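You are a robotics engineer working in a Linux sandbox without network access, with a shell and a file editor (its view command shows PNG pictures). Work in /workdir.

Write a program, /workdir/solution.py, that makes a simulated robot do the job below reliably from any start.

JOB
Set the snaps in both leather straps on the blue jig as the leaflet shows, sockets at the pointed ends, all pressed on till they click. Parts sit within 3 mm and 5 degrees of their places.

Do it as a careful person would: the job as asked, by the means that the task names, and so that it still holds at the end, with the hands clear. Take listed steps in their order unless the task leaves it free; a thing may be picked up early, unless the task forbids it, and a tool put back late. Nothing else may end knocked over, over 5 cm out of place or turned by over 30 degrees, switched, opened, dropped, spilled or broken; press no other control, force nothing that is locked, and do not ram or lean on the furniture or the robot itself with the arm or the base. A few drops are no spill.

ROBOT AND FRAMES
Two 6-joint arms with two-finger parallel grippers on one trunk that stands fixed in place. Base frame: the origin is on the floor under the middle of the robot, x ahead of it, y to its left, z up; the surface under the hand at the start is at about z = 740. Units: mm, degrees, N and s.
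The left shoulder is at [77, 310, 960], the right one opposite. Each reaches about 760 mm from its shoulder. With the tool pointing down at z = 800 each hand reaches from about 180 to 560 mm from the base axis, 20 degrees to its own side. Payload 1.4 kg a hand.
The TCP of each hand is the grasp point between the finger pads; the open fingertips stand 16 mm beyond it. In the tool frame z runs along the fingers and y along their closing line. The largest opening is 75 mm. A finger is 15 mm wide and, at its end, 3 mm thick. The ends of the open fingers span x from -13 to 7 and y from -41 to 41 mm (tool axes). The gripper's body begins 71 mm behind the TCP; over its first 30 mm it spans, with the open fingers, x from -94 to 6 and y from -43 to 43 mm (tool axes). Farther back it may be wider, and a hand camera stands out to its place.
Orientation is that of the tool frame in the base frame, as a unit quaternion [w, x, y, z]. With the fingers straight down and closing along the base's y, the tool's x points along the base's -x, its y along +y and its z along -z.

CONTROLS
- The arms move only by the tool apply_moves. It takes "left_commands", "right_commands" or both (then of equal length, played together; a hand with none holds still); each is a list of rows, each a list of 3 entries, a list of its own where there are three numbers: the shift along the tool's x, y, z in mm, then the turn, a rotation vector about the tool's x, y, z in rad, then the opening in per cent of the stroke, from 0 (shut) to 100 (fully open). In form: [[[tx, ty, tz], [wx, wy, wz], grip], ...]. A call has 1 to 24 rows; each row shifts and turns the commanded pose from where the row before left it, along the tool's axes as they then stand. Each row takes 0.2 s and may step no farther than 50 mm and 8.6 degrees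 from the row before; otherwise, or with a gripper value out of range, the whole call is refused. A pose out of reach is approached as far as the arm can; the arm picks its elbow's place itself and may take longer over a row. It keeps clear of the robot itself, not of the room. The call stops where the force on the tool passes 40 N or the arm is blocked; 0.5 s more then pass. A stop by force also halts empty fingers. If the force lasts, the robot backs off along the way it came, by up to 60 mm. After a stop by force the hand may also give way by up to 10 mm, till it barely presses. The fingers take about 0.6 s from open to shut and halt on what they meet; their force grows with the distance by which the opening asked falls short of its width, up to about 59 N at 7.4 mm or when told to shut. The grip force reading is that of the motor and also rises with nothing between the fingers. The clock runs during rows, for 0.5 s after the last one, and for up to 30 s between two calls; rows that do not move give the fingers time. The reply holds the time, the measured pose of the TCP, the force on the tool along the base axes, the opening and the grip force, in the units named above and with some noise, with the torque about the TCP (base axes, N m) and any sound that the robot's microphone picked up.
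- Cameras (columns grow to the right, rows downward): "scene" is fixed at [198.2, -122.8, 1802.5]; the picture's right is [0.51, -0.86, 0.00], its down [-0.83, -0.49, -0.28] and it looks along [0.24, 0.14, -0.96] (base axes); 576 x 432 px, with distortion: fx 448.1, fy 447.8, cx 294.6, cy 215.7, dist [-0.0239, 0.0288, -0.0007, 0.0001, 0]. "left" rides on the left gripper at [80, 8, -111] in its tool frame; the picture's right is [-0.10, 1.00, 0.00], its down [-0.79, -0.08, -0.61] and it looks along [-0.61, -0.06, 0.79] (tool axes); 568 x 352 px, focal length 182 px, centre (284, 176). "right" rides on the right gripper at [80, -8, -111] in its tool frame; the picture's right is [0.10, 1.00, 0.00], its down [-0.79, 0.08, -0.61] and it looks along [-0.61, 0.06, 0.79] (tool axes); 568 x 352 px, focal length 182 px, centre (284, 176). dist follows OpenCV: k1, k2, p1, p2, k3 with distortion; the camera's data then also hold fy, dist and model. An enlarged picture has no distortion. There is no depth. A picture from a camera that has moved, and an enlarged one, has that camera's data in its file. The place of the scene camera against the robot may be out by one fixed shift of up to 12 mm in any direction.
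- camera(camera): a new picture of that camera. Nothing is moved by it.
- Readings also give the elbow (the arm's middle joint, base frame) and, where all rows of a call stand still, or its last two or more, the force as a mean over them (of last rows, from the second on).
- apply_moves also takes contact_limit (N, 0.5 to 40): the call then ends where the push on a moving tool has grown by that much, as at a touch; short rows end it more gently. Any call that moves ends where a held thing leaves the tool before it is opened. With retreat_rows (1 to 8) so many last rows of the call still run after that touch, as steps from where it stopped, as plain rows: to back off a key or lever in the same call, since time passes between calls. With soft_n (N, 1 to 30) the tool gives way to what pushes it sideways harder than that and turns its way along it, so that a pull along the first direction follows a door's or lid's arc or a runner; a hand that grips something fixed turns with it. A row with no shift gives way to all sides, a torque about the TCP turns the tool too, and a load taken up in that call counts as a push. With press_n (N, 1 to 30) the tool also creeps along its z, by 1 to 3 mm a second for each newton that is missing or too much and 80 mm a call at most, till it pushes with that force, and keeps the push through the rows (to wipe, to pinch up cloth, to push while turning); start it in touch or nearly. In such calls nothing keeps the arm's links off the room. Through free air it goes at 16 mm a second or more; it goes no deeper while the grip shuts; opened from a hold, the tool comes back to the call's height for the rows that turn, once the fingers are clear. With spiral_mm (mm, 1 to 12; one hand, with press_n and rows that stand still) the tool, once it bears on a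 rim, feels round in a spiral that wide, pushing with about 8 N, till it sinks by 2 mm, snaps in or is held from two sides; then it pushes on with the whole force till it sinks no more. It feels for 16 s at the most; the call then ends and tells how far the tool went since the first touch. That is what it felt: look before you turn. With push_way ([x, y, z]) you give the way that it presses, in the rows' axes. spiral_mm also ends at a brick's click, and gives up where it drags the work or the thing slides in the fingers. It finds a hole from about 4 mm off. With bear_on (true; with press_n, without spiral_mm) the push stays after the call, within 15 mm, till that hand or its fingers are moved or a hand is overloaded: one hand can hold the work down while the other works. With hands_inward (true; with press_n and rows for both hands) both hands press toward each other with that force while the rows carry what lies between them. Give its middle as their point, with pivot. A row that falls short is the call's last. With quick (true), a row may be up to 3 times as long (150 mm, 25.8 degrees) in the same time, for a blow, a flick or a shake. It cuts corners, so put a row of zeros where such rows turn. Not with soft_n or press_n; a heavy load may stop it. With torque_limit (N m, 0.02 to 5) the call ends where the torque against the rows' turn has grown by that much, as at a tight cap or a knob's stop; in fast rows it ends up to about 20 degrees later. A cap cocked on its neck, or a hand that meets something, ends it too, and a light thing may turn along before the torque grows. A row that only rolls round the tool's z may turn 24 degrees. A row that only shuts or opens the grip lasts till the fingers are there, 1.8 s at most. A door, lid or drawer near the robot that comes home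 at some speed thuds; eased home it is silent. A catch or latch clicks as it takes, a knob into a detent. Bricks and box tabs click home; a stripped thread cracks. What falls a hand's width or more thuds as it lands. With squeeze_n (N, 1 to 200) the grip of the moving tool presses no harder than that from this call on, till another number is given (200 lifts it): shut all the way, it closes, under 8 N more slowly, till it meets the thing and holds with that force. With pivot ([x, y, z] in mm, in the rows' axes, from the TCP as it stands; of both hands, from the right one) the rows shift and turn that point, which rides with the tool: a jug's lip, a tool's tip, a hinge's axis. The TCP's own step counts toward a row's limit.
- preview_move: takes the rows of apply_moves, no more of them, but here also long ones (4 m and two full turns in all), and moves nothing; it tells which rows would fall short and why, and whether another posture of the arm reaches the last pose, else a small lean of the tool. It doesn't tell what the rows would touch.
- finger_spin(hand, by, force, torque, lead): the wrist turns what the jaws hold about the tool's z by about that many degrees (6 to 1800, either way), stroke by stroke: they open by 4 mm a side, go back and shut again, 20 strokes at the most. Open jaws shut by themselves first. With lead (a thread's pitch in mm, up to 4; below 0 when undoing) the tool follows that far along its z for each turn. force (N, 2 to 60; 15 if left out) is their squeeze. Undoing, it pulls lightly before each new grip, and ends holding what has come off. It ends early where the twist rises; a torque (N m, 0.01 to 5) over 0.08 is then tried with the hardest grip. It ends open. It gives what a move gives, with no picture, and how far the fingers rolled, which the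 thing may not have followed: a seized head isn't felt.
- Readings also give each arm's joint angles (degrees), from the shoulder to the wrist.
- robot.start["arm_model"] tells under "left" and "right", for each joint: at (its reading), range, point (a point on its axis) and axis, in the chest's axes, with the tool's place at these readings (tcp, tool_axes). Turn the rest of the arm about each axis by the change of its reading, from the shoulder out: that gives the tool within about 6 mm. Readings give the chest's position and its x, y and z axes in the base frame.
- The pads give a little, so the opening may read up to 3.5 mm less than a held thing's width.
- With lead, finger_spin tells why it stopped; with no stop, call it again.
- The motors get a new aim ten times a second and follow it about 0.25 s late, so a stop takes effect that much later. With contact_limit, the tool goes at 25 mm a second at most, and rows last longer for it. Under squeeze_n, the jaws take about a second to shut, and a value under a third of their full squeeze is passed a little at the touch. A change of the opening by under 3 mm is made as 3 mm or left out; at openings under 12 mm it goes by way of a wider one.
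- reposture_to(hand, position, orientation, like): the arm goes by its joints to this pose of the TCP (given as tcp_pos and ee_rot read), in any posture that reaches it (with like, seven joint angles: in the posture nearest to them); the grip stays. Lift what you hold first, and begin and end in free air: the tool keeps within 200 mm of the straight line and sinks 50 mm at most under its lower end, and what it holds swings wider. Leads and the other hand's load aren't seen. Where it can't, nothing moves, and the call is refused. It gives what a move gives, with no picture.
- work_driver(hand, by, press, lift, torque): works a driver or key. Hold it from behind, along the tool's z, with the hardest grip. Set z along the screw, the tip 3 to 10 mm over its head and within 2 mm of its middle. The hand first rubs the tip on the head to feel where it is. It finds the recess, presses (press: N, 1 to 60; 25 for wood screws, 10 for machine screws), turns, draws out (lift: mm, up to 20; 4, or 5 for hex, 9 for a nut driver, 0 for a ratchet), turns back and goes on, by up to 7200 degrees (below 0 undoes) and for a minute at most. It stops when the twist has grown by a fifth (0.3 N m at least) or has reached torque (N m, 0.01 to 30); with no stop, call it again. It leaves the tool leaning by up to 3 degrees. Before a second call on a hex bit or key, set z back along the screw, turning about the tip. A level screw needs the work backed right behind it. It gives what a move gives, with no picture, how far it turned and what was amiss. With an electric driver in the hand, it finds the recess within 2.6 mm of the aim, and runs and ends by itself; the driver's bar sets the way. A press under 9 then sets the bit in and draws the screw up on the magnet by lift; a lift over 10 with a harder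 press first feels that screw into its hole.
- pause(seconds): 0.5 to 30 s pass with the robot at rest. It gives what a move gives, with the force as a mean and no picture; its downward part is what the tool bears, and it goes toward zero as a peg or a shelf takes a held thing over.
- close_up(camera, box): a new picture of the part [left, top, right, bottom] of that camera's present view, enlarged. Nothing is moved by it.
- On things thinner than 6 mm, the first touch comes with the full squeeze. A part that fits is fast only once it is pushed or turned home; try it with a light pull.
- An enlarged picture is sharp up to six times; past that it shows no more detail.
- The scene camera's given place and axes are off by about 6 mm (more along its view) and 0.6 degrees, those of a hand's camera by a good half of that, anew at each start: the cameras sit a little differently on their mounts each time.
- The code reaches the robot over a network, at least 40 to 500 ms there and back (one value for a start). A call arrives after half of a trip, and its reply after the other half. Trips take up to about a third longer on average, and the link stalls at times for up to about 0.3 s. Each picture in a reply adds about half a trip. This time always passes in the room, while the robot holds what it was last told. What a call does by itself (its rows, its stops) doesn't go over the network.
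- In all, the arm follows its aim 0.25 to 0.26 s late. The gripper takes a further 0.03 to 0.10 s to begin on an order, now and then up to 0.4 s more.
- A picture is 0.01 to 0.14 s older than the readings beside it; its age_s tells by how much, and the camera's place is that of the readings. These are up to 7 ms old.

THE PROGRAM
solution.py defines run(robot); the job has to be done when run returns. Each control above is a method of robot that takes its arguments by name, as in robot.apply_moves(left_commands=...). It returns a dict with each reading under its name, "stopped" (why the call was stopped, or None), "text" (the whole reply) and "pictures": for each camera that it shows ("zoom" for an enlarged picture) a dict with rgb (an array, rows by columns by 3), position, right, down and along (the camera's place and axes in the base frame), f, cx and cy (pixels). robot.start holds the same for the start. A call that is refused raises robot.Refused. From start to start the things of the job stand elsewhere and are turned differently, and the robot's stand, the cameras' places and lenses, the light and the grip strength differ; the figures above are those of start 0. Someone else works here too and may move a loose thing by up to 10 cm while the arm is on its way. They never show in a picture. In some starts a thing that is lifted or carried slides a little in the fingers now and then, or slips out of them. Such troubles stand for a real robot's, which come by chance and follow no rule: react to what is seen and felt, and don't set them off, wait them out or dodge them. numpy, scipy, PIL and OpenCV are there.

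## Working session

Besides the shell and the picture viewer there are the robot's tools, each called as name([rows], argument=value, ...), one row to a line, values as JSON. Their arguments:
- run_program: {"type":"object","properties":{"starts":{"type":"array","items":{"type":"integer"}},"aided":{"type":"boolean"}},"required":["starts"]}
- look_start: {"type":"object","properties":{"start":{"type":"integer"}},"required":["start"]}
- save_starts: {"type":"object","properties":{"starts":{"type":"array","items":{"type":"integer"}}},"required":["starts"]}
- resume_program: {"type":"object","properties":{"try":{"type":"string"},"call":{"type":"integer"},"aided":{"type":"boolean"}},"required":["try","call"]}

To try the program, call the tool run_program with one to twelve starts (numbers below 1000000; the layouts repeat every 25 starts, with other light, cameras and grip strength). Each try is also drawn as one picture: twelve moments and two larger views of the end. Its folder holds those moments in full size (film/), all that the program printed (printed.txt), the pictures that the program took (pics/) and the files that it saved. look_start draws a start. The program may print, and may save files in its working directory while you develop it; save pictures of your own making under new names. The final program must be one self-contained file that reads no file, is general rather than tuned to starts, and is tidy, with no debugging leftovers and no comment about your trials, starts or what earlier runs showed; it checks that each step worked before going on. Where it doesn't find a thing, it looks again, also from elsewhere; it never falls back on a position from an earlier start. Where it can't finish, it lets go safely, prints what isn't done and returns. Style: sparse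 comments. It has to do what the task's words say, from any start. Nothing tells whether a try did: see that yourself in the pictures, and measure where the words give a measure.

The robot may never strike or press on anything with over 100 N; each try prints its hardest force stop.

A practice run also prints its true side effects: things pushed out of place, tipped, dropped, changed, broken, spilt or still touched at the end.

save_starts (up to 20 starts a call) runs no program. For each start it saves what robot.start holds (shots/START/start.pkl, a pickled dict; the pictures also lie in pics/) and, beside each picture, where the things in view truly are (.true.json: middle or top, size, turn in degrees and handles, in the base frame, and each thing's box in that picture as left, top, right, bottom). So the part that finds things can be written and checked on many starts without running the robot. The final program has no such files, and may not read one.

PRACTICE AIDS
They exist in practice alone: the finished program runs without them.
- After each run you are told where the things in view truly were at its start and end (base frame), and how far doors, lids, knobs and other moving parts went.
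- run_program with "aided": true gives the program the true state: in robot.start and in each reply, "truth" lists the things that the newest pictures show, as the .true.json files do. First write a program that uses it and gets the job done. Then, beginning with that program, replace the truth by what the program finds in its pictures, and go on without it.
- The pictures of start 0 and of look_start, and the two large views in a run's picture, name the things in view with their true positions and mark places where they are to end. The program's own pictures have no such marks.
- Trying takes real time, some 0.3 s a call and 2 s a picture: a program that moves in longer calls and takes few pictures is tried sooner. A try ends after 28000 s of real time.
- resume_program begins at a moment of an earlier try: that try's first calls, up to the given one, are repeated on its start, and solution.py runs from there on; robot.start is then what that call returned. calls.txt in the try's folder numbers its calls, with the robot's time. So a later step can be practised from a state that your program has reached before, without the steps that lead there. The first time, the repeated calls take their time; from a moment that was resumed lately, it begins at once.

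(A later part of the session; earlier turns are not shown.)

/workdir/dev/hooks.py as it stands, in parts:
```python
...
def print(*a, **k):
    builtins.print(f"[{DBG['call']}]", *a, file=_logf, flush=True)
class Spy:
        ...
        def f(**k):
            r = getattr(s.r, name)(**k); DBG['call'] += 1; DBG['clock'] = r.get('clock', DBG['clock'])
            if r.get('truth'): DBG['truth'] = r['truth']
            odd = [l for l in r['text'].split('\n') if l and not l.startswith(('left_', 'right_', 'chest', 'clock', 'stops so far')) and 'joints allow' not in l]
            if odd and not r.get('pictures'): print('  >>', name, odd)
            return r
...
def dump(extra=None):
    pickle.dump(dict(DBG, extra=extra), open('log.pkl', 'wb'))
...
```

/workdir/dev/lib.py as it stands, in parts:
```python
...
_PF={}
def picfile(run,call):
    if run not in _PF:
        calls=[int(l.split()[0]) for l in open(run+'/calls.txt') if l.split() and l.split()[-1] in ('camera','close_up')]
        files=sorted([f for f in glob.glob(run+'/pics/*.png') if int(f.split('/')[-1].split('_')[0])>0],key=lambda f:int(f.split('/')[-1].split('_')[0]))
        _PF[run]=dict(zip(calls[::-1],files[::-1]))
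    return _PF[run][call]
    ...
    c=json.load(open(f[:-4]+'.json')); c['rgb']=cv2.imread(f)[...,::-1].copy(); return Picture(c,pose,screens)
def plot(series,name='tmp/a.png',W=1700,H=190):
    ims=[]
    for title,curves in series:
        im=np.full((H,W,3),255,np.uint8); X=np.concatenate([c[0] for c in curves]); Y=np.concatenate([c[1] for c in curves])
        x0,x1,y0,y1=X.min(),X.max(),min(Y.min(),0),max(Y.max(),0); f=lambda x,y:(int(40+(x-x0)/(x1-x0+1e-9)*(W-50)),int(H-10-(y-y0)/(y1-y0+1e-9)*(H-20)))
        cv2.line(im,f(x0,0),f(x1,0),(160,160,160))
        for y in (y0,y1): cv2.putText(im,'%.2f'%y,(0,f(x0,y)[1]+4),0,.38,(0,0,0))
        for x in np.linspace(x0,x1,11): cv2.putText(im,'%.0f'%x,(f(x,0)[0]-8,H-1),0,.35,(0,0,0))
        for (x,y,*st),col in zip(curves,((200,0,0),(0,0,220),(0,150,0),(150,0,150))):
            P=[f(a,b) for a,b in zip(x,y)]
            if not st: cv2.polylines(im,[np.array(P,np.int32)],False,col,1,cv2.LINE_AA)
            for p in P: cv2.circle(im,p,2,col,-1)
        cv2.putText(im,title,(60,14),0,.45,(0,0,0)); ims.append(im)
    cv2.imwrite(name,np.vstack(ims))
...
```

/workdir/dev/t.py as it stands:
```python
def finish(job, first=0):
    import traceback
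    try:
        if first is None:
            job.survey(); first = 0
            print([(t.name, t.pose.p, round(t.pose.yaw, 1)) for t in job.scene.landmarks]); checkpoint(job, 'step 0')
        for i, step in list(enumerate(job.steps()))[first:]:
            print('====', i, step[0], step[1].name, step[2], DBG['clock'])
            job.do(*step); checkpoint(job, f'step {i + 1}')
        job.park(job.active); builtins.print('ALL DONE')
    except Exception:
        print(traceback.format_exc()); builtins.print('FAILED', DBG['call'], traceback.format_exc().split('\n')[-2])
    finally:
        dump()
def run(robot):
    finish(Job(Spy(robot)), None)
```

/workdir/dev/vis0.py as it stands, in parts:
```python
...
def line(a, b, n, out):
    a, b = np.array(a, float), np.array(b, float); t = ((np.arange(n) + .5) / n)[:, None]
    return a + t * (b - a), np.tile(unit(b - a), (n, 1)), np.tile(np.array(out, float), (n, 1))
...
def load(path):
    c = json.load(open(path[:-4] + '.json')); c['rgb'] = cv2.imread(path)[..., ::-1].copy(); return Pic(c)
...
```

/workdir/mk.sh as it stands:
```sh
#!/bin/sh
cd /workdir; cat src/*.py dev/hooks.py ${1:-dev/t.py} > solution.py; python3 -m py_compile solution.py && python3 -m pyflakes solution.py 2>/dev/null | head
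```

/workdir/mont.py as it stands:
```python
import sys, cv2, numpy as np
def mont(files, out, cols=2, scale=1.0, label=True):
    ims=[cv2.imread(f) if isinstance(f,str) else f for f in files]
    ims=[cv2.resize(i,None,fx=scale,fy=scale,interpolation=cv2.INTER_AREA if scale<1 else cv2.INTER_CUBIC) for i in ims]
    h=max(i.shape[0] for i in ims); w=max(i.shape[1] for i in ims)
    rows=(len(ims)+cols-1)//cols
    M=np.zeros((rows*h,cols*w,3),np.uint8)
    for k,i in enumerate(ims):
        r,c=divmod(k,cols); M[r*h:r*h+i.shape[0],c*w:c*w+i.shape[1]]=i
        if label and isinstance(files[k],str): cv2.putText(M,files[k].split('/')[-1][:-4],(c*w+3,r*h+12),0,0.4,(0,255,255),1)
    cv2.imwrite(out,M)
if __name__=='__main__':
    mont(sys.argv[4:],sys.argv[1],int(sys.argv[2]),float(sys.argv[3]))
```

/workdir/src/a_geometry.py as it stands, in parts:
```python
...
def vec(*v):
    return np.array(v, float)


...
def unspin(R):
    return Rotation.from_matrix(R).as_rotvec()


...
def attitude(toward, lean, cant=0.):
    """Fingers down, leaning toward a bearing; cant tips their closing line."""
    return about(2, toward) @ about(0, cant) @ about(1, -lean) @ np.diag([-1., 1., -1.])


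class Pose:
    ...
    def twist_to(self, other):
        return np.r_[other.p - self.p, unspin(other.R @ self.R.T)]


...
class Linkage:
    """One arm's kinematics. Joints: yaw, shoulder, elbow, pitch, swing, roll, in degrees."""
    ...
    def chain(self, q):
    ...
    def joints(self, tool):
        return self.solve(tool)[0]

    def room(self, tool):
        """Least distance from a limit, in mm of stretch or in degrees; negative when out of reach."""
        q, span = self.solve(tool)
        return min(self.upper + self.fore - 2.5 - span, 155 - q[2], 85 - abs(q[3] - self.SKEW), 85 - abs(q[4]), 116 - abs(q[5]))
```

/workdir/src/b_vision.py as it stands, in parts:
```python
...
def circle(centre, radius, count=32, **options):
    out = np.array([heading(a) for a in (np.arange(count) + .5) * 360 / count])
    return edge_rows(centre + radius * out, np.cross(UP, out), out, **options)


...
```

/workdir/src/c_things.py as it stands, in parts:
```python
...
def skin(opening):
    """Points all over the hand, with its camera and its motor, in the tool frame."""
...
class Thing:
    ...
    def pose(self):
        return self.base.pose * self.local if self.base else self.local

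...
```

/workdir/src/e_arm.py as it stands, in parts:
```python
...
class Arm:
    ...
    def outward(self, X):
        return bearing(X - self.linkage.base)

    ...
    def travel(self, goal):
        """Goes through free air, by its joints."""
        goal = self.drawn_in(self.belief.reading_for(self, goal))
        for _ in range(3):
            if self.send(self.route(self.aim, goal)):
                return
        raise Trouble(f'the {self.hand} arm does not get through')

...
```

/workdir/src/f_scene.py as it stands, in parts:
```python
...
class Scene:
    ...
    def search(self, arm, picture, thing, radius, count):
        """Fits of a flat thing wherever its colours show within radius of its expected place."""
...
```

```bash
cd /workdir && cat > /tmp/v.py <<'E'
import sys; sys.path.insert(0,'/workdir/dev')
from lib import *
for s in (9,0):
    run=f'runs/019_start{s}'
    D=pickle.load(open(run+'/log.pkl','rb'))
    V=[v for v in D['views'] if v['thing']=='jig' and v['care']=='track']
    out=[]
    for v in V:
        c=json.load(open(picfile(run,v['call'])[:-4]+'.json'))
        axes = Rotation.from_matrix(np.c_[c['right'], c['down'], c['along']]).as_matrix()
        m=Pose(*v['read']).inv*Pose(c['position'],axes)
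        out.append(np.r_[m.p,np.degrees(unspin(m.R)),v['hand']=='left'])
    out=np.array(out); out=out[out[:,-1]==1]
    print(c.keys()); print(out.std(0)); print(out[:25]-out.mean(0))
E
python3 /tmp/v.py 2>&1 | grep -v -i warn
```

```text
dict_keys(['position', 'right', 'down', 'along', 'f', 'cx', 'cy', 'age_s'])
[0.37 0.32 0.23 0.08 0.07 0.04 0.  ]
[[ 0.18 -0.52  0.3   0.11 -0.03  0.05  0.  ]
 [-0.02  0.26 -0.12  0.04  0.08  0.03  0.  ]
 [ 0.17  0.09 -0.06 -0.12  0.1  -0.    0.  ]
 [ 0.39 -0.23  0.03  0.01 -0.02 -0.08  0.  ]
 [ 0.23  0.37  0.1   0.01  0.01 -0.04  0.  ]
 [ 0.55 -0.26 -0.04 -0.06 -0.04 -0.03  0.  ]
 [ 0.37  0.01  0.12  0.04 -0.04  0.02  0.  ]
 [-0.01 -0.27 -0.1   0.15 -0.07  0.05  0.  ]
 [ 0.12  0.24 -0.12  0.03  0.02  0.07  0.  ]
 [ 0.17 -0.01 -0.14 -0.03 -0.02 -0.04  0.  ]
 [ 0.28 -0.73  0.12  0.    0.02  0.02  0.  ]
 [ 0.03  0.39 -0.09  0.12  0.08  0.06  0.  ]
 [-0.88  0.12 -0.42 -0.16 -0.07 -0.03  0.  ]
 [-1.04 -0.18 -0.58 -0.19 -0.18 -0.05  0.  ]
 [-0.05 -0.04  0.29 -0.    0.   -0.02  0.  ]
 [ 0.   -0.13 -0.18  0.04 -0.02 -0.    0.  ]
 [-0.1   0.17  0.19  0.04 -0.02  0.03  0.  ]
 [-0.12 -0.06  0.19 -0.01 -0.    0.01  0.  ]
 [-0.06  0.77  0.36  0.    0.05 -0.05  0.  ]
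 [-0.21  0.01  0.17 -0.01  0.15 -0.01  0.  ]]
dict_keys(['position', 'right', 'down', 'along', 'f', 'cx', 'cy', 'age_s'])
[0.25 0.36 0.22 0.07 0.06 0.06 0.  ]
[[ 0.41  0.16 -0.   -0.06 -0.1  -0.09  0.  ]
 [-0.14  0.11 -0.19  0.09  0.05  0.03  0.  ]
 [ 0.03 -0.13 -0.05  0.13 -0.05 -0.01  0.  ]
 [ 0.18 -0.2   0.1  -0.02  0.01 -0.03  0.  ]
 [ 0.05 -1.11 -0.3   0.03 -0.04  0.1   0.  ]
 [-0.06  0.05 -0.38  0.04  0.03  0.11  0.  ]
 [ 0.3  -0.32  0.12 -0.01 -0.05  0.05  0.  ]
 [-0.24  0.07  0.08  0.02  0.04  0.03  0.  ]
 [ 0.25 -0.06 -0.05 -0.04 -0.02 -0.01  0.  ]
 [ 0.06  0.22  0.22  0.01 -0.01 -0.1   0.  ]
 [ 0.26  0.34 -0.12  0.05 -0.07  0.01  0.  ]
 [ 0.07 -0.11 -0.26 -0.02 -0.03  0.03  0.  ]
 [ 0.24  0.77  0.06 -0.08 -0.05 -0.08  0.  ]
 [-0.14  0.28  0.17  0.01  0.04 -0.03  0.  ]
 [ 0.2  -0.27 -0.14  0.07  0.03  0.06  0.  ]
 [ 0.13  0.39  0.28 -0.03 -0.06  0.02  0.  ]
 [-0.    0.13 -0.41  0.06 -0.07 -0.    0.  ]
 [-0.14 -0.42  0.08  0.01 -0.   -0.    0.  ]
 [ 0.04  0.61 -0.08  0.1  -0.09  0.02  0.  ]
 [ 0.26  0.02  0.05 -0.02 -0.12  0.04  0.  ]
 [ 0.34  0.29  0.22  0.04 -0.06 -0.05  0.  ]
 [-0.18 -0.02 -0.08 -0.08  0.04  0.04  0.  ]
 [ 0.02  0.17  0.05  0.04  0.03  0.02  0.  ]
 [ 0.35  0.56 -0.46  0.19  0.16 -0.03  0.  ]
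 [-0.14 -0.23  0.16 -0.02  0.04 -0.03  0.  ]]
```

```bash
cd /workdir && cat runs/019_start0/pics/103_zoom.json; cat > /tmp/v.py <<'E'
import sys; sys.path.insert(0,'/workdir/dev')
from lib import *
S=pickle.load(open(glob.glob('shots/0/start.pkl')[0],'rb'))
Ls={h:Linkage(S['arm_model'][h],vec(*S['chest position'])) for h in ('left','right')}
def cam(c): return Pose(c['position'],Rotation.from_matrix(np.c_[c['right'], c['down'], c['along']]).as_matrix())
for s in (9,0,3):
    run=f'runs/019_start{s}'
    D=pickle.load(open(run+'/log.pkl','rb')); M={m['call']:m for m in D['moves']}; N={n[0]:n for n in D['nudges']}
    picfile(run,5); import lib; PF=lib._PF[run]
    C={k:cam(json.load(open(f[:-4]+'.json'))) for k,f in PF.items()}
    for h in ('left','right'):
        ks=[k for k in sorted(C) if k-1 in N and N[k-1][1]==h]
        if len(ks)<10: continue
        ms=[Pose(*M[k-1]['read']).inv*C[k] for k in ks]
        mount=Pose(np.median([m.p for m in ms],0),Rotation.from_matrix([m.R for m in ms]).mean().as_matrix())
        L=Ls[h]
        a=np.array([L.joints(C[k]*mount.inv)-L.joints(Pose(*M[k-1]['read'])) for k in ks])
        b=np.array([L.joints(C[k+1]*mount.inv)-L.joints(C[k]*mount.inv) for k in ks if k+1 in C])
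        ask=np.array([np.sign(N[k-1][3]*(abs(N[k-1][3])>.04)) for k in ks])
        print(s,h,len(a),'move->pic',a.std(0),'along ask',(a*ask).sum(0)/abs(ask).sum(0),'pic->pic',b.std(0))
        a=np.array([(C[k]*mount.inv).p-M[k-1]['read'][0] for k in ks]); b=np.array([(C[k+1]*mount.inv).p-(C[k]*mount.inv).p for k in ks if k+1 in C])
        print('    mm',a.std(0),b.std(0))
E
python3 /tmp/v.py 2>&1 | grep -v -i warn
```

```text
{"position": [334.1, 96.1, 872.3], "right": [0.6921, 0.7218, 0.0033], "down": [0.4859, -0.4691, 0.7374], "along": [0.5339, -0.5087, -0.6755], "f": 775.3, "cx": 306.0, "cy": 245.6, "age_s": 0.036}  print(s,h,len(a),'move->pic',a.std(0),'along ask',(a*ask).sum(0)/abs(ask).sum(0),'pic->pic',b.std(0))
9 left 27 move->pic [0.03 0.12 0.24 0.14 0.05 0.05] along ask [ 0.01 -0.01  0.07  0.02  0.01  0.  ] pic->pic [0.02 0.03 0.03 0.03 0.01 0.01]
    mm [0.33 0.3  0.27] [0.08 0.17 0.15]
9 right 45 move->pic [0.05 0.1  0.21 0.16 0.07 0.05] along ask [  nan -0.01 -0.04  0.07 -0.01  0.01] pic->pic [0.03 0.03 0.04 0.02 0.02 0.  ]
    mm [0.39 0.39 0.38] [0.19 0.17 0.19]
0 left 71 move->pic [0.05 0.08 0.15 0.11 0.05 0.05] along ask [-0.01  0.01 -0.05 -0.02  0.    0.  ] pic->pic [0.01 0.01 0.02 0.01 0.   0.  ]
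    mm [0.32 0.31 0.27] [0.04 0.05 0.06]
3 left 33 move->pic [0.05 0.08 0.17 0.12 0.04 0.05] along ask [-0.    0.02  0.02 -0.01 -0.    0.01] pic->pic [0.01 0.01 0.01 0.01 0.   0.  ]
    mm [0.27 0.41 0.35] [0.05 0.11 0.08]
3 right 36 move->pic [0.05 0.09 0.2  0.14 0.05 0.05] along ask [-0.02  0.04 -0.05 -0.01 -0.02 -0.01] pic->pic [0.02 0.01 0.02 0.11 0.   0.01]
    mm [0.58 0.26 0.81] [0.36 0.07 0.12]
```

```bash
cd /workdir && cat >> /tmp/v.py <<'E'
        a=np.array([L.joints(C[k]*mount.inv)-M[k-1]['q'] for k in ks]); b=np.array([L.joints(Pose(*M[k-1]['read']))-M[k-1]['q'] for k in ks])
        print('    pic-angles',a.std(0),'read-angles',b.std(0))
        a=np.array([(C[k]*mount.inv).p-L.pose(M[k-1]['q']).p for k in ks]); b=np.array([M[k-1]['read'][0]-L.pose(M[k-1]['q']).p for k in ks])
        print('    mm pic-angles',a.std(0),'read-angles',b.std(0), M[ks[3]-1]['read'][0])
E
python3 /tmp/v.py 2>&1 | grep -v -i warn | grep -A1 "    pic-angles"; grep -l "close_up" runs/*/printed.txt | head; python3 -c "
import pickle; S=pickle.load(open('/workdir/shots/0/start.pkl','rb')); print(S.keys()); print(S['text'][:1200])"
```

```text
    pic-angles [0.05 0.1  0.21 0.12 0.03 0.04] read-angles [0.03 0.08 0.15 0.11 0.06 0.05]
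    mm pic-angles [0.44 0.4  0.41] read-angles [0.22 0.27 0.28] [536.8 136.1 782. ]
--
    pic-angles [0.05 0.06 0.1  0.07 0.03 0.03] read-angles [0.04 0.09 0.19 0.14 0.06 0.05]
    mm pic-angles [0.46 0.45 0.5 ] read-angles [0.33 0.29 0.42] [478.5 144.6 790.3]
--
    pic-angles [0.05 0.06 0.1  0.07 0.03 0.03] read-angles [0.03 0.07 0.13 0.11 0.05 0.06]
    mm pic-angles [0.37 0.39 0.36] read-angles [0.25 0.27 0.3 ] [365.3  24.  783.7]
--
    pic-angles [0.05 0.06 0.11 0.07 0.04 0.03] read-angles [0.04 0.08 0.13 0.11 0.05 0.05]
    mm pic-angles [0.32 0.48 0.43] read-angles [0.24 0.29 0.3 ] [365.3  49.4 781.6]
--
    pic-angles [0.05 0.05 0.2  0.12 0.03 0.04] read-angles [0.04 0.09 0.17 0.13 0.06 0.05]
    mm pic-angles [0.61 0.32 0.9 ] read-angles [0.22 0.24 0.28] [ 474.7 -142.8  784.4]
dict_keys(['stopped', 'text', 'clock', 'left_tcp_pos', 'left_ee_rot', 'left_wrist_force', 'left_torque', 'left_gripper_width', 'left_grip_force', 'left_joint angles', 'left_elbow', 'right_tcp_pos', 'right_ee_rot', 'right_wrist_force', 'right_torque', 'right_gripper_width', 'right_grip_force', 'right_joint angles', 'right_elbow', 'chest position', 'chest axes', 'pictures', 'arm_model'])
clock: 0.0
left_tcp_pos: [274.6, 449.3, 958.5]
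left_ee_rot: [-0.003, -0.001, 1.0, 0.005]
left_wrist_force: [0.0, 0.0, 0.3]
left_torque: [0.05, -0.01, -0.02]
left_gripper_width: 75.0
left_grip_force: 0.0
left_joint angles: [-29.6, 5.9, 0.0, 103.3, 70.7, 90.7, -29.5]
left_elbow: [101.0, 323.0, 1222.9]
right_tcp_pos: [351.5, -175.2, 960.4]
right_ee_rot: [-0.003, -0.002, 1.0, 0.003]
right_wrist_force: [0.1, 0.8, 0.6]
right_torque: [-0.01, 0.01, -0.01]
right_gripper_width: 75.0
right_grip_force: 0.0
right_joint angles: [20.2, 19.2, 0.0, 86.5, 74.5, 89.6, 20.1]
right_elbow: [160.1, -262.9, 1208.8]
chest position: [-0.0, 0.0, 960.1]
chest axes: [[1.0, 0.0, 0.0], [0.0, 1.0, 0.0], [0.0, 0.0, 1.0]]
```

```bash
cd /workdir && sed -n '/==== 8/,$p' runs/019_start3/log.txt | cut -c1-330 | head -60
```

```text
[417] ==== 8 brass brown strap (0, 24, 3.8) 515.0
[417] plan right -45 [240.    0.  743.5] -90.00000000000001
[420]    reg r brown strap seek True 0.63/0.71 0.63/0.72 0.21/0.31 0.04/0.27 0.20/0.36 [-2.05 -2.17 -3.35  0.1   0.38  0.21]
[423]    settle 2 True 3 [-0.38 -0.46  0.46] room 50
[424]    reg r brown strap track True 0.63/0.74 [ 0.37 -0.39  0.06  0.01 -0.02 -0.02]
[427]    settle 2 True 3 [-0.69  1.01 -0.58] room 50
[428]    reg r brown strap track True 0.62/0.73 [-0.86  1.89 -0.29 -0.08  0.09  0.24]
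[430]    settle 2 True 2 [-0.39 -0.14 -0.44] room 50
[431]    reg r brown strap track True 0.60/0.71 [-0.19  0.44 -0.13  0.01 -0.   -0.  ]
[435]    settle 1.5 True 4 [-0.32 -0.49 -0.17] room 49
[436]    reg r brown strap track True 0.67/0.79 [-0.71  0.1  -0.61  0.04  0.04  0.03]
[436] pinch at [-0.99 -0.48 -0.75] [0.34 0.19 0.2 ]
[439] pinched 2.7
[441]   >> apply_moves ["right hand out of reach, approached as far as the arm can: row 11 (row 11: the arm would meet the robot's body; short by 6.0 mm and 0.0 degrees)"]
[442]   >> apply_moves ["right hand out of reach, approached as far as the arm can: row 1 (row 1: the arm would meet the robot's body; short by 15.0 mm and 1.0 degrees)"]
[443]   >> apply_moves ["right hand out of reach, approached as far as the arm can: row 1 (row 1: the arm would meet the robot's body; short by 33.0 mm and 1.0 degrees)"]
[443] Traceback (most recent call last):
  File "solution.py", line 1541, in finish
    job.do(*step); checkpoint(job, f'step {i + 1}')
    ~~~~~~^^^^^^^
  File "solution.py", line 1440, in do
    return self.set_strap(scene.straps[metal], Pose(seat))
           ~~~~~~~~~~~~~~^^^^^^^^^^^^^^^^^^^^^^^^^^^^^^^^^
  File "solution.py", line 1414, in set_strap
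    self.put_on_table(hold, place)
    ~~~~~~~~~~~~~~~~~^^^^^^^^^^^^^
  File "solution.py", line 1354, in put_on_table
    self.hover(arm, None, lambda: goal + 55 * UP)
    ~~~~~~~~~~^^^^^^^^^^^^^^^^^^^^^^^^^^^^^^^^^^^
  File "solution.py", line 980, in hover
    self.fly(arm, goal())
    ~~~~~~~~^^^^^^^^^^^^^
  File "solution.py", line 959, in fly
    arm.travel(goal + max(CARRY - goal.p[2], 0) * UP)
    ~~~~~~~~~~^^^^^^^^^^^^^^^^^^^^^^^^^^^^^^^^^^^^^^^
  File "solution.py", line 706, in travel
    raise Trouble(f'the {self.hand} arm does not get through')
<run_path>.Trouble: the right arm does not get through
```

```bash
cd /workdir && sed -n '/==== 8/,$p' runs/019_start2/log.txt | grep -v aside | cut -c1-250 | head -130
```

```text
[513] ==== 8 brass brown strap (0, 24, 3.8) 581.0
[513] plan left -45 [ 320.  -105.   743.5] -149.99999999999997
[517]    reg l brown strap seek True 0.58/0.64 0.58/0.64 0.18/0.50 0.10/0.41 0.43/0.52 [ 1.46 -0.15  0.23  0.02  0.02 -0.14]
[519]    settle 2 True 2 [ 0.59 -0.04 -0.23] room 52
[520]    reg l brown strap track True 0.68/0.76 [-0.38 -0.63 -0.47  0.08  0.07 -0.12]
[523]    settle 2 True 3 [ 0.33  0.18 -0.67] room 44
[524]    reg l brown strap track True 0.73/0.79 [ 0.04  0.05 -0.02 -0.01  0.05  0.03]
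[526]    settle 1.5 True 2 [-0.08 -0.87  0.46] room 35
[527]    reg l brown strap track True 0.76/0.80 [-0.69  0.56 -0.49  0.    0.09 -0.19]
[527] pinch at [-0.39 -0.56 -0.25] [ 0.31  0.43 -0.18]
[530] pinched 2.4
[533]    reg l jig seek True 0.58/0.69 [ 2.01  1.88  1.79  0.5  -0.14  0.22]
[535]    settle 4 True 2 [-0.41  1.14 -1.37] room 28
[536] on table [ 0.77 -1.79  0.43]
[540]    reg l brown strap seek True 0.87/0.90 [-4.08  3.64 -1.08  0.16 -0.28  0.17]
[540] plan edges left 0 [11.87  0.   13.3 ] None
[542]    reg l brown strap seek True 0.76/0.84 [-3.89 -1.05 -2.22  0.11 -0.2  -0.12]
[543]    settle 3 True 1 [-2.38 -0.3   1.24] room 26
[544]    reg l brown strap track True 0.70/0.83 [ 0.2   0.68 -1.26  0.14 -0.24  0.03]
[547]    settle 1.5 True 3 [ 0.79 -0.75  1.05] room 29
[548]    reg l brown strap track True 0.67/0.83 [ 0.43  0.84 -0.55  0.1  -0.17  0.19]
[550]    reg l brown strap track True 0.78/0.89 [ 0.3  -0.07  0.19  0.03 -0.05  0.06]
[550] edge at [ 2.1  -1.18  1.42] [-0.53 -0.48  0.28]
[552]    reg l brown strap track True 0.68/0.84 [-1.32  1.89 -0.28  0.02 -0.02 -0.31]
[554] edge grip 30.8 True [-0.11 -0.13 -0.08] [0.04 0.04 0.29]
[557]    reg l jig seek True 0.90/1.00 [-0.78 -0.63  0.29 -0.03  0.16 -0.04]
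[557]    held True [-0.12 -0.03 -0.18] [-0.06  0.17 -0.01] off [ 2.64  1.72 48.63] [-0.6  -0.16  0.05]
[559]    settle 2 True 2 [-0.74 -1.12 -1.24] room 40
[560]    reg l jig track True 0.82/0.88 [ 0.73  0.68 -0.06 -0.04 -0.07  0.09]
[560]    held True [ 0.05 -0.03  0.03] [ 0.01 -0.11  0.04] off [ 0.11  0.4  26.83] [-0.12 -0.13 -0.19]
[567]    settle 0.55 True 7 [0.05 0.21 0.23] room 43
[568]    reg l jig track True 0.70/0.78 [ 0.    0.41  0.02 -0.05 -0.04  0.08]
[568]    held True [0.03 0.03 0.03] [ 0.01 -0.02 -0.04] off [-2.29  1.37 16.  ] [0.49 0.54 0.05]
[580]    settle 0.55 True 12 [-0.01 -0.08  0.16] room 43
[583]    reg l jig track True 0.73/0.79 [ 0.31 -0.52  0.28 -0.14 -0.02 -0.04]
[583]    held True [0.06 0.03 0.19] [ 0.02  0.74 -0.06] off [-1.07  1.58  7.53] [ 0.85  1.14 -0.19]
[583] SETBACK the brown strap has missed its posts
[586]    reg l jig seek True 0.73/0.91 [-0.88 -0.46 -0.21  0.02 -0.06 -0.2 ]
[586]    held True [-0.07 -0.02  0.05] [0.04 0.14 0.02] off [ 3.67 -2.84 49.4 ] [-0.46 -0.28 -0.23]
[588]    settle 2 True 2 [-0.51  0.45 -1.44] room 39
[589]    reg l jig track True 0.78/0.83 [ 0.11  0.21  0.11 -0.04  0.05  0.11]
[589]    held True [-0.02 -0.01 -0.07] [ 0.03 -0.11  0.  ] off [ 0.3  -0.73 26.7 ] [-0.05 -0.49  0.22]
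[592]    settle 0.55 True 3 [-0.25  0.27 -0.1 ] room 42
[593]    reg l jig track True 0.68/0.76 [ 0.3   0.42 -0.05 -0.01 -0.02  0.03]
[593]    held True [0.04 0.02 0.03] [ 0.03  0.04 -0.02] off [-2.3   1.28 15.59] [ 0.96  0.64 -0.04]
[599]    settle 0.55 True 6 [ 0.02  0.55 -0.02] room 42
[602]    reg l jig track True 0.84/0.89 [ 0.48  1.21  0.01 -0.07 -0.02  0.05]
[602]    held True [-0.24  0.02  0.09] [-0.03 -0.09 -0.03] off [-0.29  0.24  1.41] [ 0.83 -0.01 -0.04]
[607]    reg l brown strap seek True 0.88/0.94 [ 1.11  1.93  1.87 -0.07 -0.09  0.08]
[607] LIES [-0.04  0.36 -0.22] [-0.   -0.   -0.15]
[607] CHECKPOINT step 9 715.9
[607] ==== 9 nickel black strap (0, -30, 3.8) 715.9
[607] plan right -45 [ 320.  -105.   743.5] -149.99999999999997
[610]    reg r black strap seek True 0.87/0.93 [-2.08  5.55  0.31  0.3   0.36  0.91]
[611]    settle 2 True 1 [-0.39  1.48  0.82] room 44
[612]    reg r black strap track True 0.75/0.88 [ 0.17 -1.09 -0.5  -0.27  0.06 -0.16]
[614]    settle 2 True 2 [ 0.19  0.05 -0.15] room 43
[615]    reg r black strap track True 0.80/0.90 [-0.37  0.59  0.75 -0.12  0.19 -0.08]
[616]    settle 1.5 True 1 [ 0.57 -0.07 -0.38] room 43
[617]    reg r black strap track True 0.76/0.92 [-0.6  -0.22  0.56 -0.01  0.04 -0.07]
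[617] pinch at [-0.1  -0.29  0.11] [-0.11 -0.31  0.02]
[620] pinched 2.7
[623]    reg r board seek True 0.83/0.93 [ 0.2  -2.29 -1.15  0.33 -0.07 -0.32]
[624]   >> apply_moves ["right hand out of reach, approached as far as the arm can: row 6 (row 6: the arm would meet the robot's body; short by 4.0 mm and 0.0 degrees)"]
[625]   >> apply_moves ["right hand out of reach, approached as far as the arm can: row 1 (row 1: the arm would meet the robot's body; short by 8.0 mm and 1.0 degrees)"]
[626]   >> apply_moves ["right hand out of reach, approached as far as the arm can: row 1 (row 1: the arm would meet the robot's body; short by 7.0 mm and 1.0 degrees)"]
[627]   >> apply_moves ["right hand out of reach, approached as far as the arm can: row 1 (row 1: the arm would meet the robot's body; short by 7.0 mm and 1.0 degrees)"]
[628]   >> apply_moves ["right hand out of reach, approached as far as the arm can: row 1 (row 1: the arm would meet the robot's body; short by 7.0 mm and 1.0 degrees)"]
[629]   >> apply_moves ["right hand out of reach, approached as far as the arm can: row 1 (row 1: the arm would meet the robot's body; short by 8.0 mm and 1.0 degrees)"]
[630]   >> apply_moves ["right hand out of reach, approached as far as the arm can: row 1 (row 1: the arm would meet the robot's body; short by 7.0 mm and 1.0 degrees)"]
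[631]   >> apply_moves ["right hand out of reach, approached as far as the arm can: row 1 (row 1: the arm would meet the robot's body; short by 7.0 mm and 1.0 degrees)"]
[632]   >> apply_moves ["right hand out of reach, approached as far as the arm can: row 1 (row 1: the arm would meet the robot's body; short by 7.0 mm and 1.0 degrees)"]
[633]   >> apply_moves ["right hand out of reach, approached as far as the arm can: row 1 (row 1: the arm would meet the robot's body; short by 7.0 mm and 1.0 degrees)"]
[634]   >> apply_moves ["right hand out of reach, approached as far as the arm can: row 1 (row 1: the arm would meet the robot's body; short by 7.0 mm and 1.0 degrees)"]
[635]   >> apply_moves ["right hand out of reach, approached as far as the arm can: row 1 (row 1: the arm would meet the robot's body; short by 7.0 mm and 1.0 degrees)"]
[635]    settle 4 False 12 [-1.91 -4.07 18.66] room 43
[636]   >> apply_moves ["right hand out of reach, approached as far as the arm can: row 1 (row 1: the arm would meet the robot's body; short by 7.0 mm and 1.0 degrees)"]
[636] on table [ 1.83  3.97 29.7 ]
[640]    reg r black strap seek False 0.14/0.23 [0. 0. 0. 0. 0. 0.]
[642]    reg r black strap seek False 0.09/0.22 [0. 0. 0. 0. 0. 0.]
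[644]    reg r black strap seek False 0.20/0.25 0.25/0.45 0.29/0.43 [0. 0. 0. 0. 0. 0.]
[646]    reg r black strap seek False 0.15/0.20 [0. 0. 0. 0. 0. 0.]
[648]    reg r black strap seek False 0.33/0.43 [0. 0. 0. 0. 0. 0.]
[648] Traceback (most recent call last):
  File "solution.py", line 1541, in finish
    job.do(*step); checkpoint(job, f'step {i + 1}')
    ~~~~~~^^^^^^^
  File "solution.py", line 1440, in do
    return self.set_strap(scene.straps[metal], Pose(seat))
           ~~~~~~~~~~~~~~^^^^^^^^^^^^^^^^^^^^^^^^^^^^^^^^^
  File "solution.py", line 1415, in set_strap
    self.locate(hold.arm, strap)
    ~~~~~~~~~~~^^^^^^^^^^^^^^^^^
  File "solution.py", line 974, in locate
    raise Trouble(f'the {thing.name} is not found')
<run_path>.Trouble: the black strap is not found
```

```bash
cd /workdir && cat > /tmp/v.py <<'E'
import sys; sys.path.insert(0,'/workdir/dev')
from lib import *
S=pickle.load(open(glob.glob('shots/0/start.pkl')[0],'rb'))
L=Linkage(S['arm_model']['right'],vec(*S['chest position']))
for s,c in ((3,442),(2,630)):
    D=pickle.load(open(f'runs/019_start{s}/log.pkl','rb')); m=[m for m in D['moves'] if m['call']==c][0]
    T=Pose(*m['read']); print(T.p,T.R[:,2],m['q']); print([j[0].round() for j in L.chain(m['q'])[1]], T([80,0,-111]),T([-94,0,-100]))
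E
python3 /tmp/v.py
cat > dev/t2.py <<'E'
def run(robot):
    scene = Scene(robot); arm = scene.arms[1]; rng = np.random.default_rng(1); out = []
    scene.arms[0].travel(Pose((250, 380, 880), attitude(20, 0)))
    arm.travel(Pose((380, -200, 860), attitude(10, 10)))
    t0 = time.time()
    for i in range(700):
        p = vec(rng.uniform(150, 380), rng.uniform(-350, 200), rng.uniform(750, 850))
        cant = rng.choice([0, 45, -45])
        goal = Pose(p, attitude(arm.outward(p) + rng.uniform(-100, 100), rng.uniform(-20, 30), cant))
        if arm.linkage.room(goal) < 3: continue
        route = arm.route(arm.aim, goal); k = max(len(route) // 8, 1); route = route[::-1][::k][::-1]
        rows, at = [], arm.aim
        for aim in route:
            rows.append([*(at.twist_to(aim).reshape(2, 3) @ at.R).tolist(), 30]); at = aim
        try: r = robot.preview_move(right_commands=rows)
        except Exception as e: print('refused', e); continue
        out.append((goal.p, goal.R, len(rows), r['text'], {k: v for k, v in r.items() if k not in ('text', 'pictures')}))
        if len(out) < 4: print(r)
    pickle.dump(out, open('probe.pkl', 'wb'))
E
./mk.sh dev/t2.py
```

```text
[258.1  -5.8 817.2] [ 0.68  0.03 -0.73] [ 76.    28.98 106.67  29.55 -40.7  -22.5 ]
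[array([  60., -300.,  960.]), array([  65., -281.,  960.]), array([  96., -156., 1191.]), array([ 138.,   15., 1011.]), array([143.,  33., 939.]), array([143.,  33., 939.])] [186.73 -89.11 898.98] [185.51  85.01 890.14]
[ 239.9 -137.2  799.3] [ 0.5  -0.51 -0.7 ] [ 64.39  32.69 106.45  59.76 -41.99  36.39]
[array([  60., -300.,  960.]), array([  69., -282.,  960.]), array([ 130., -153., 1182.]), array([202.,  -5., 992.]), array([191., -26., 921.]), array([191., -26., 921.])] [ 121.85 -130.12  868.11] [263.38 -29.07 880.5 ]
```

run_program(starts=[0])

```text
start 0: the program ran to its end; ended at 180 s after 494 calls; force stops 0; side effects: none; picture: runs/020_start0/film.png
truly, at the start (base frame, mm): snap jig middle [451.0, 12.0, 751.0], turned 4.0 degrees; brass snap cap middle [427.0, 279.0, 767.0], turned -66.0 degrees; brass snap cap middle [448.0, 233.0, 767.0], turned -66.0 degrees; brass snap cap middle [468.0, 187.0, 767.0], turned -66.0 degrees; brass snap cap middle [488.0, 142.0, 767.0], turned -66.0 degrees; brown leather strap middle [633.0, 13.0, 756.0], turned -83.0 degrees; nickel snap cap middle [582.0, -287.0, 767.0], turned -117.0 degrees; nickel snap cap middle [559.0, -331.0, 767.0], turned -117.0 degrees; nickel snap cap middle [536.0, -376.0, 767.0], turned -117.0 degrees; nickel snap cap middle [512.0, -420.0, 767.0], turned -117.0 degrees; black leather strap middle [697.0, 21.0, 756.0], turned -83.0 degrees; brass snap socket middle [515.0, 208.0, 763.0], turned -66.0 degrees; brass snap socket middle [475.0, 300.0, 763.0], turned -66.0 degrees; brass snap stud middle [536.0, 163.0, 764.0], turned -66.0 degrees; brass snap stud middle [495.0, 254.0, 764.0], turned -66.0 degrees; nickel snap socket middle [582.0,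 -400.0, 763.0], turned -117.0 degrees
truly, at the end (base frame, mm): snap jig middle [451.0, 12.0, 751.0], turned 4.0 degrees; brass snap cap middle [427.0, 279.0, 767.0], turned -66.0 degrees; brass snap cap middle [448.0, 233.0, 767.0], turned -66.0 degrees; brass snap cap middle [468.0, 187.0, 767.0], turned -66.0 degrees; brass snap cap middle [488.0, 142.0, 767.0], turned -66.0 degrees; brown leather strap middle [633.0, 13.0, 756.0], turned -83.0 degrees; nickel snap cap middle [582.0, -287.0, 767.0], turned -117.0 degrees; nickel snap cap middle [559.0, -331.0, 767.0], turned -117.0 degrees; nickel snap cap middle [536.0, -376.0, 767.0], turned -117.0 degrees; nickel snap cap middle [512.0, -420.0, 767.0], turned -117.0 degrees; black leather strap middle [697.0, 21.0, 756.0], turned -83.0 degrees; brass snap socket middle [515.0, 208.0, 763.0], turned -66.0 degrees; brass snap socket middle [475.0, 300.0, 763.0], turned -66.0 degrees; brass snap stud middle [536.0, 163.0, 764.0], turned -66.0 degrees; brass snap stud middle [495.0, 254.0, 764.0], turned -66.0 degrees; nickel snap socket middle [582.0, -400.0, 763.0], turned -117.0 degrees
```

```bash
cd /workdir && head -c 1500 runs/020_start0/log.txt; cat > /tmp/v.py <<'E'
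import sys; sys.path.insert(0,'/workdir/dev')
from lib import *
from collections import Counter
S=pickle.load(open(glob.glob('shots/0/start.pkl')[0],'rb'))
L=Linkage(S['arm_model']['right'],vec(*S['chest position']))
P=pickle.load(open('runs/020_start0/probe.pkl','rb'))
print(Counter(re.sub(r'[\d.]+','N',p[3])[:150] for p in P).most_common(8))
E
python3 /tmp/v.py
```

```text
[0] {'stopped': None, 'text': 'every row is in reach', 'every row is in reach': '', 'pictures': {}}
[0] {'stopped': None, 'text': 'every row is in reach', 'every row is in reach': '', 'pictures': {}}
[0] {'stopped': None, 'text': 'every row is in reach', 'every row is in reach': '', 'pictures': {}}
[('every row is in reach', 315), ("right hand would fall short: row N (row N: the arm would meet the robot's body; short by N mm and N degrees; no clear posture reaches the last pose fr", 56), ("right hand would fall short: row N, N (row N: the arm would meet the robot's body; short by N mm and N degrees; no clear posture reaches the last pose", 55), ("right hand would fall short: row N, N, N (row N: the arm would meet the robot's body; short by N mm and N degrees; no clear posture reaches the last p", 36), ("right hand would fall short: row N, N, N, N (row N: the arm would meet the robot's body; short by N mm and N degrees; no clear posture reaches the las", 12), ("right hand would fall short: row N, N, N, N, N (row N: the arm would meet the robot's body; short by N mm and N degrees; no clear posture reaches the ", 10), ("right hand would fall short: row N, N, N, N, N, N (row N: the arm would meet the robot's body; short by N mm and N degrees; no clear posture reaches t", 6), ("right hand would fall short: row N, N, N, N, N, N, N, N (row N: the arm would meet the robot's body; short by N mm and N degrees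; no clear posture rea", 1)]
```

```bash
cd /workdir && cat > /tmp/v.py <<'E'
import sys; sys.path.insert(0,'/workdir/dev')
from lib import *
S=pickle.load(open(glob.glob('shots/0/start.pkl')[0],'rb'))
L=Linkage(S['arm_model']['right'],vec(*S['chest position']))
P=pickle.load(open('runs/020_start0/probe.pkl','rb'))
rows=[]
for p,R,n,t,_ in P:
    T=Pose(p,R); bad='fall short' in t and str(n) in re.search(r'short: row ([\d, ]+)',t).group(1).replace(',',' ').split()
    J=[j[0] for j in L.chain(L.joints(T))[1]]
    X=np.vstack([T(skin(22)),J[2],J[3],J[4],(J[2]+J[3])/2])
    rows.append((bad,X,T))
bad=np.array([r[0] for r in rows]); print(bad.sum())
def score(f):
    d=np.array([f(r[1]).min() for r in rows]); best=min(((((d<t)!=bad).sum(),t) for t in d)); return best,d[bad].max(),d[~bad].min()
for hy in (100,150,200,250,300,400):
  for hx in (60,100):
    for name,sel in (('all',slice(None)),('hand',slice(0,-4))):
        print(hy,hx,name,score(lambda X: clearance_pts(X[sel],hx,hy))) if 0 else None
def box(X,hx,hy):
    b=abs(X[:,:2])-[hx,hy]; return norm(np.maximum(b,0),axis=1)+np.minimum(b.max(1),0)
for hy in (50,100,150,200,250,300):
  for hx in (0,60,100):
    print(hy,hx,score(lambda X: box(X,hx,hy)),score(lambda X: box(X[:-4],hx,hy)))
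im=np.full((900,900,3),255,np.uint8)
for b,X,T in rows:
    i=box(X,60,150).argmin(); x,y,z=X[i]
    cv2.circle(im,(int(450-y),int(400-x)),3,(0,0,255) if b else (0,160,0),-1)
    cv2.circle(im,(int(100+x*2),int(880-(z-740)*1.5)),3,(0,0,255) if b else (0,160,0),-1)
cv2.imwrite('tmp/a.png',im)
E
python3 /tmp/v.py
```

```text
177
50 0 ((np.int64(93), np.float64(147.0104921685998)), np.float64(320.6937996973535), np.float64(71.02151892927026)) ((np.int64(93), np.float64(148.18375930214265)), np.float64(320.6937996973535), np.float64(71.02151892927026))
50 60 ((np.int64(95), np.float64(88.09651799036723)), np.float64(293.5130315059432), np.float64(11.021518929270258)) ((np.int64(96), np.float64(94.70198705696347)), np.float64(293.5130315059432), np.float64(11.021518929270258))
50 100 ((np.int64(95), np.float64(46.66331855071309)), np.float64(281.1052424451214), np.float64(-3.789790643937266)) ((np.int64(100), np.float64(53.83995983173098)), np.float64(281.1052424451214), np.float64(-3.789790643937266))
100 0 ((np.int64(91), np.float64(145.0073093282408)), np.float64(279.45852309896685), np.float64(55.85889547234991)) ((np.int64(91), np.float64(148.02209821492357)), np.float64(279.45852309896685), np.float64(55.85889547234991))
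100 60 ((np.int64(94), np.float64(73.58113230589987)), np.float64(247.79518282674167), np.float64(11.021518929270258)) ((np.int64(92), np.float64(88.40118446343911)), np.float64(247.79518282674167), np.float64(11.021518929270258))
100 100 ((np.int64(94), np.float64(44.935604311283534)), np.float64(232.96504093631734), np.float64(-28.978481070729742)) ((np.int64(93), np.float64(48.40118446343911)), np.float64(232.96504093631734), np.float64(-28.978481070729742))
150 0 ((np.int64(88), np.float64(126.25752048043798)), np.float64(241.55665815908554), np.float64(52.17580637340268)) ((np.int64(85), np.float64(148.4011844634391)), np.float64(241.55665815908554), np.float64(52.17580637340268))
150 60 ((np.int64(91), np.float64(75.22610791282753)), np.float64(204.09557957111133), np.float64(-7.824193626597321)) ((np.int64(94), np.float64(75.22610791282753)), np.float64(204.09557957111133), np.float64(-7.824193626597321))
150 100 ((np.int64(92), np.float64(35.22610791282753)), np.float64(185.80975019301195), np.float64(-30.0525331764631)) ((np.int64(93), np.float64(46.92747816600334)), np.float64(185.80975019301195), np.float64(-30.0525331764631))
200 0 ((np.int64(84), np.float64(123.01779382474277)), np.float64(205.44817798495083), np.float64(48.44215880040295)) ((np.int64(74), np.float64(148.4011844634391)), np.float64(213.00911328459395), np.float64(48.44215880040295))
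200 60 ((np.int64(84), np.float64(65.9222217989779)), np.float64(164.0352357537774), np.float64(-11.55784119959705)) ((np.int64(79), np.float64(83.99251375104677)), np.float64(164.3628154009248), np.float64(-11.55784119959705))
200 100 ((np.int64(91), np.float64(36.127813487475464)), np.float64(140.6336241270878), np.float64(-47.82419362659732)) ((np.int64(85), np.float64(48.40118446343911)), np.float64(140.6336241270878), np.float64(-47.82419362659732))
250 0 ((np.int64(88), np.float64(121.14326065929161)), np.float64(179.71066605493326), np.float64(48.44215880040295)) ((np.int64(68), np.float64(143.99251375104677)), np.float64(187.17161988723802), np.float64(48.44215880040295))
250 60 ((np.int64(83), np.float64(46.54876939388535)), np.float64(130.9966088764394), np.float64(-11.55784119959705)) ((np.int64(71), np.float64(83.99251375104677)), np.float64(135.04718226086945), np.float64(-11.55784119959705))
250 100 ((np.int64(83), np.float64(26.257520480437975)), np.float64(100.1517309059036), np.float64(-51.55784119959705)) ((np.int64(72), np.float64(43.99251375104677)), np.float64(105.07501542640387), np.float64(-51.55784119959705))
300 0 ((np.int64(84), np.float64(121.14326065929161)), np.float64(171.49582248668605), np.float64(9.707199805482205)) ((np.int64(65), np.float64(143.99251375104677)), np.float64(175.17361877216734), np.float64(48.44215880040295))
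300 60 ((np.int64(85), np.float64(63.01779382474277)), np.float64(111.49582248668605), np.float64(-11.55784119959705)) ((np.int64(66), np.float64(83.99251375104677)), np.float64(115.17361877216734), np.float64(-11.55784119959705))
300 100 ((np.int64(85), np.float64(-1.0384334130768877)), np.float64(72.6837132497923), np.float64(-51.55784119959705)) ((np.int64(67), np.float64(43.99251375104677)), np.float64(75.50557473314633), np.float64(-51.55784119959705))
```

View /workdir/tmp/a.png

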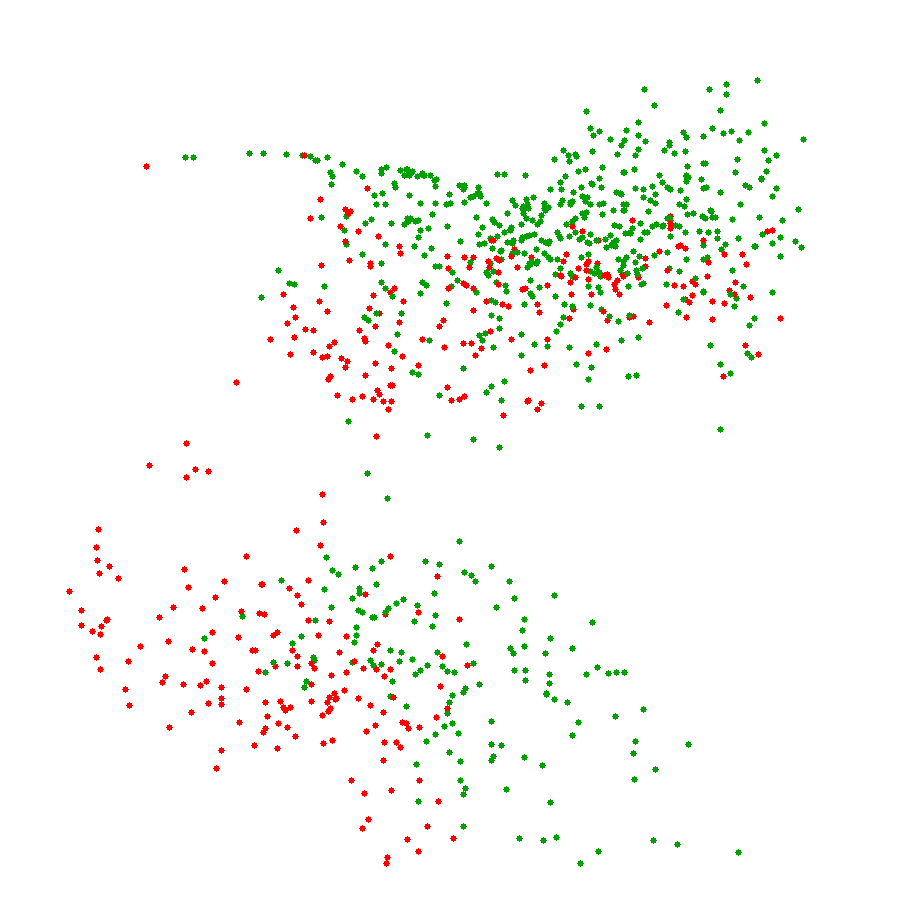

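View /workdir/start0/pics/000_scene.png

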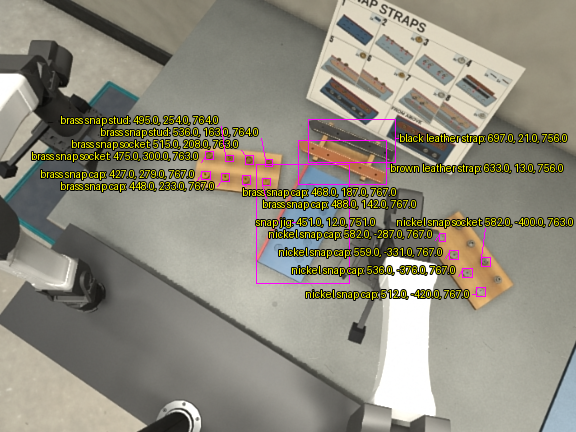

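```bash
cd /workdir && cat > /tmp/v.py <<'E'
import sys; sys.path.insert(0,'/workdir/dev')
from lib import *
from scipy.optimize import differential_evolution
S=pickle.load(open(glob.glob('shots/0/start.pkl')[0],'rb'))
L=Linkage(S['arm_model']['right'],vec(*S['chest position']))
P=pickle.load(open('runs/020_start0/probe.pkl','rb'))
rows=[]
key=vec([0,0,16],[0,0,-30],[-44,45,-80],[-44,-45,-80],[-94,0,-75],[-135,0,-150],[100,0,-115],[-44,0,-166])
for p,R,n,t,_ in P:
    T=Pose(p,R); bad='fall short' in t and str(n) in re.search(r'short: row ([\d, ]+)',t).group(1).replace(',',' ').split()
    rows.append((bad,T(key),T))
bad=np.array([r[0] for r in rows]); X=np.array([r[1] for r in rows])
ims=[]
for i in range(8):
    im=np.full((420,420,3),255,np.uint8)
    for b,x in zip(bad,X[:,i]): cv2.circle(im,(int(x[0]+20),int(410-(x[2]-740)*1.3)),2,(0,0,255) if b else (0,160,0),-1)
    cv2.putText(im,str(key[i]),(5,15),0,.5,(0,0,0))
    for x in (100,150,200,250): cv2.line(im,(x+20,0),(x+20,420),(200,200,200))
    for z in (800,850,900,950): cv2.line(im,(0,int(410-(z-740)*1.3)),(420,int(410-(z-740)*1.3)),(200,200,200))
    ims.append(im)
mont(ims,'tmp/a.png',4)
def f(v):
    b=X[...,[0,2]]-v[:2]; d=(norm(np.maximum(b,0),axis=2)+np.minimum(b.max(2),0)-v[2:10])
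    c=norm(X[...,:2]-[60,-300],axis=2)-v[10]-v[2:10]
    d=np.minimum(d,c).min(1)
    return d
r=differential_evolution(lambda v: np.logaddexp(0,f(v)*np.where(bad,1,-1)/5).sum(),[(50,250),(700,1000)]+[(0,90)]*8+[(0,150)],seed=0,maxiter=300,tol=1e-4)
print(r.x,((f(r.x)<0)!=bad).sum(),f(r.x)[bad].max())
E
python3 /tmp/v.py
```

```text
[142.47 856.42  39.11  51.72  48.02   3.5   59.18   0.    17.36  45.48  38.83] 10 4.108137360095633
```

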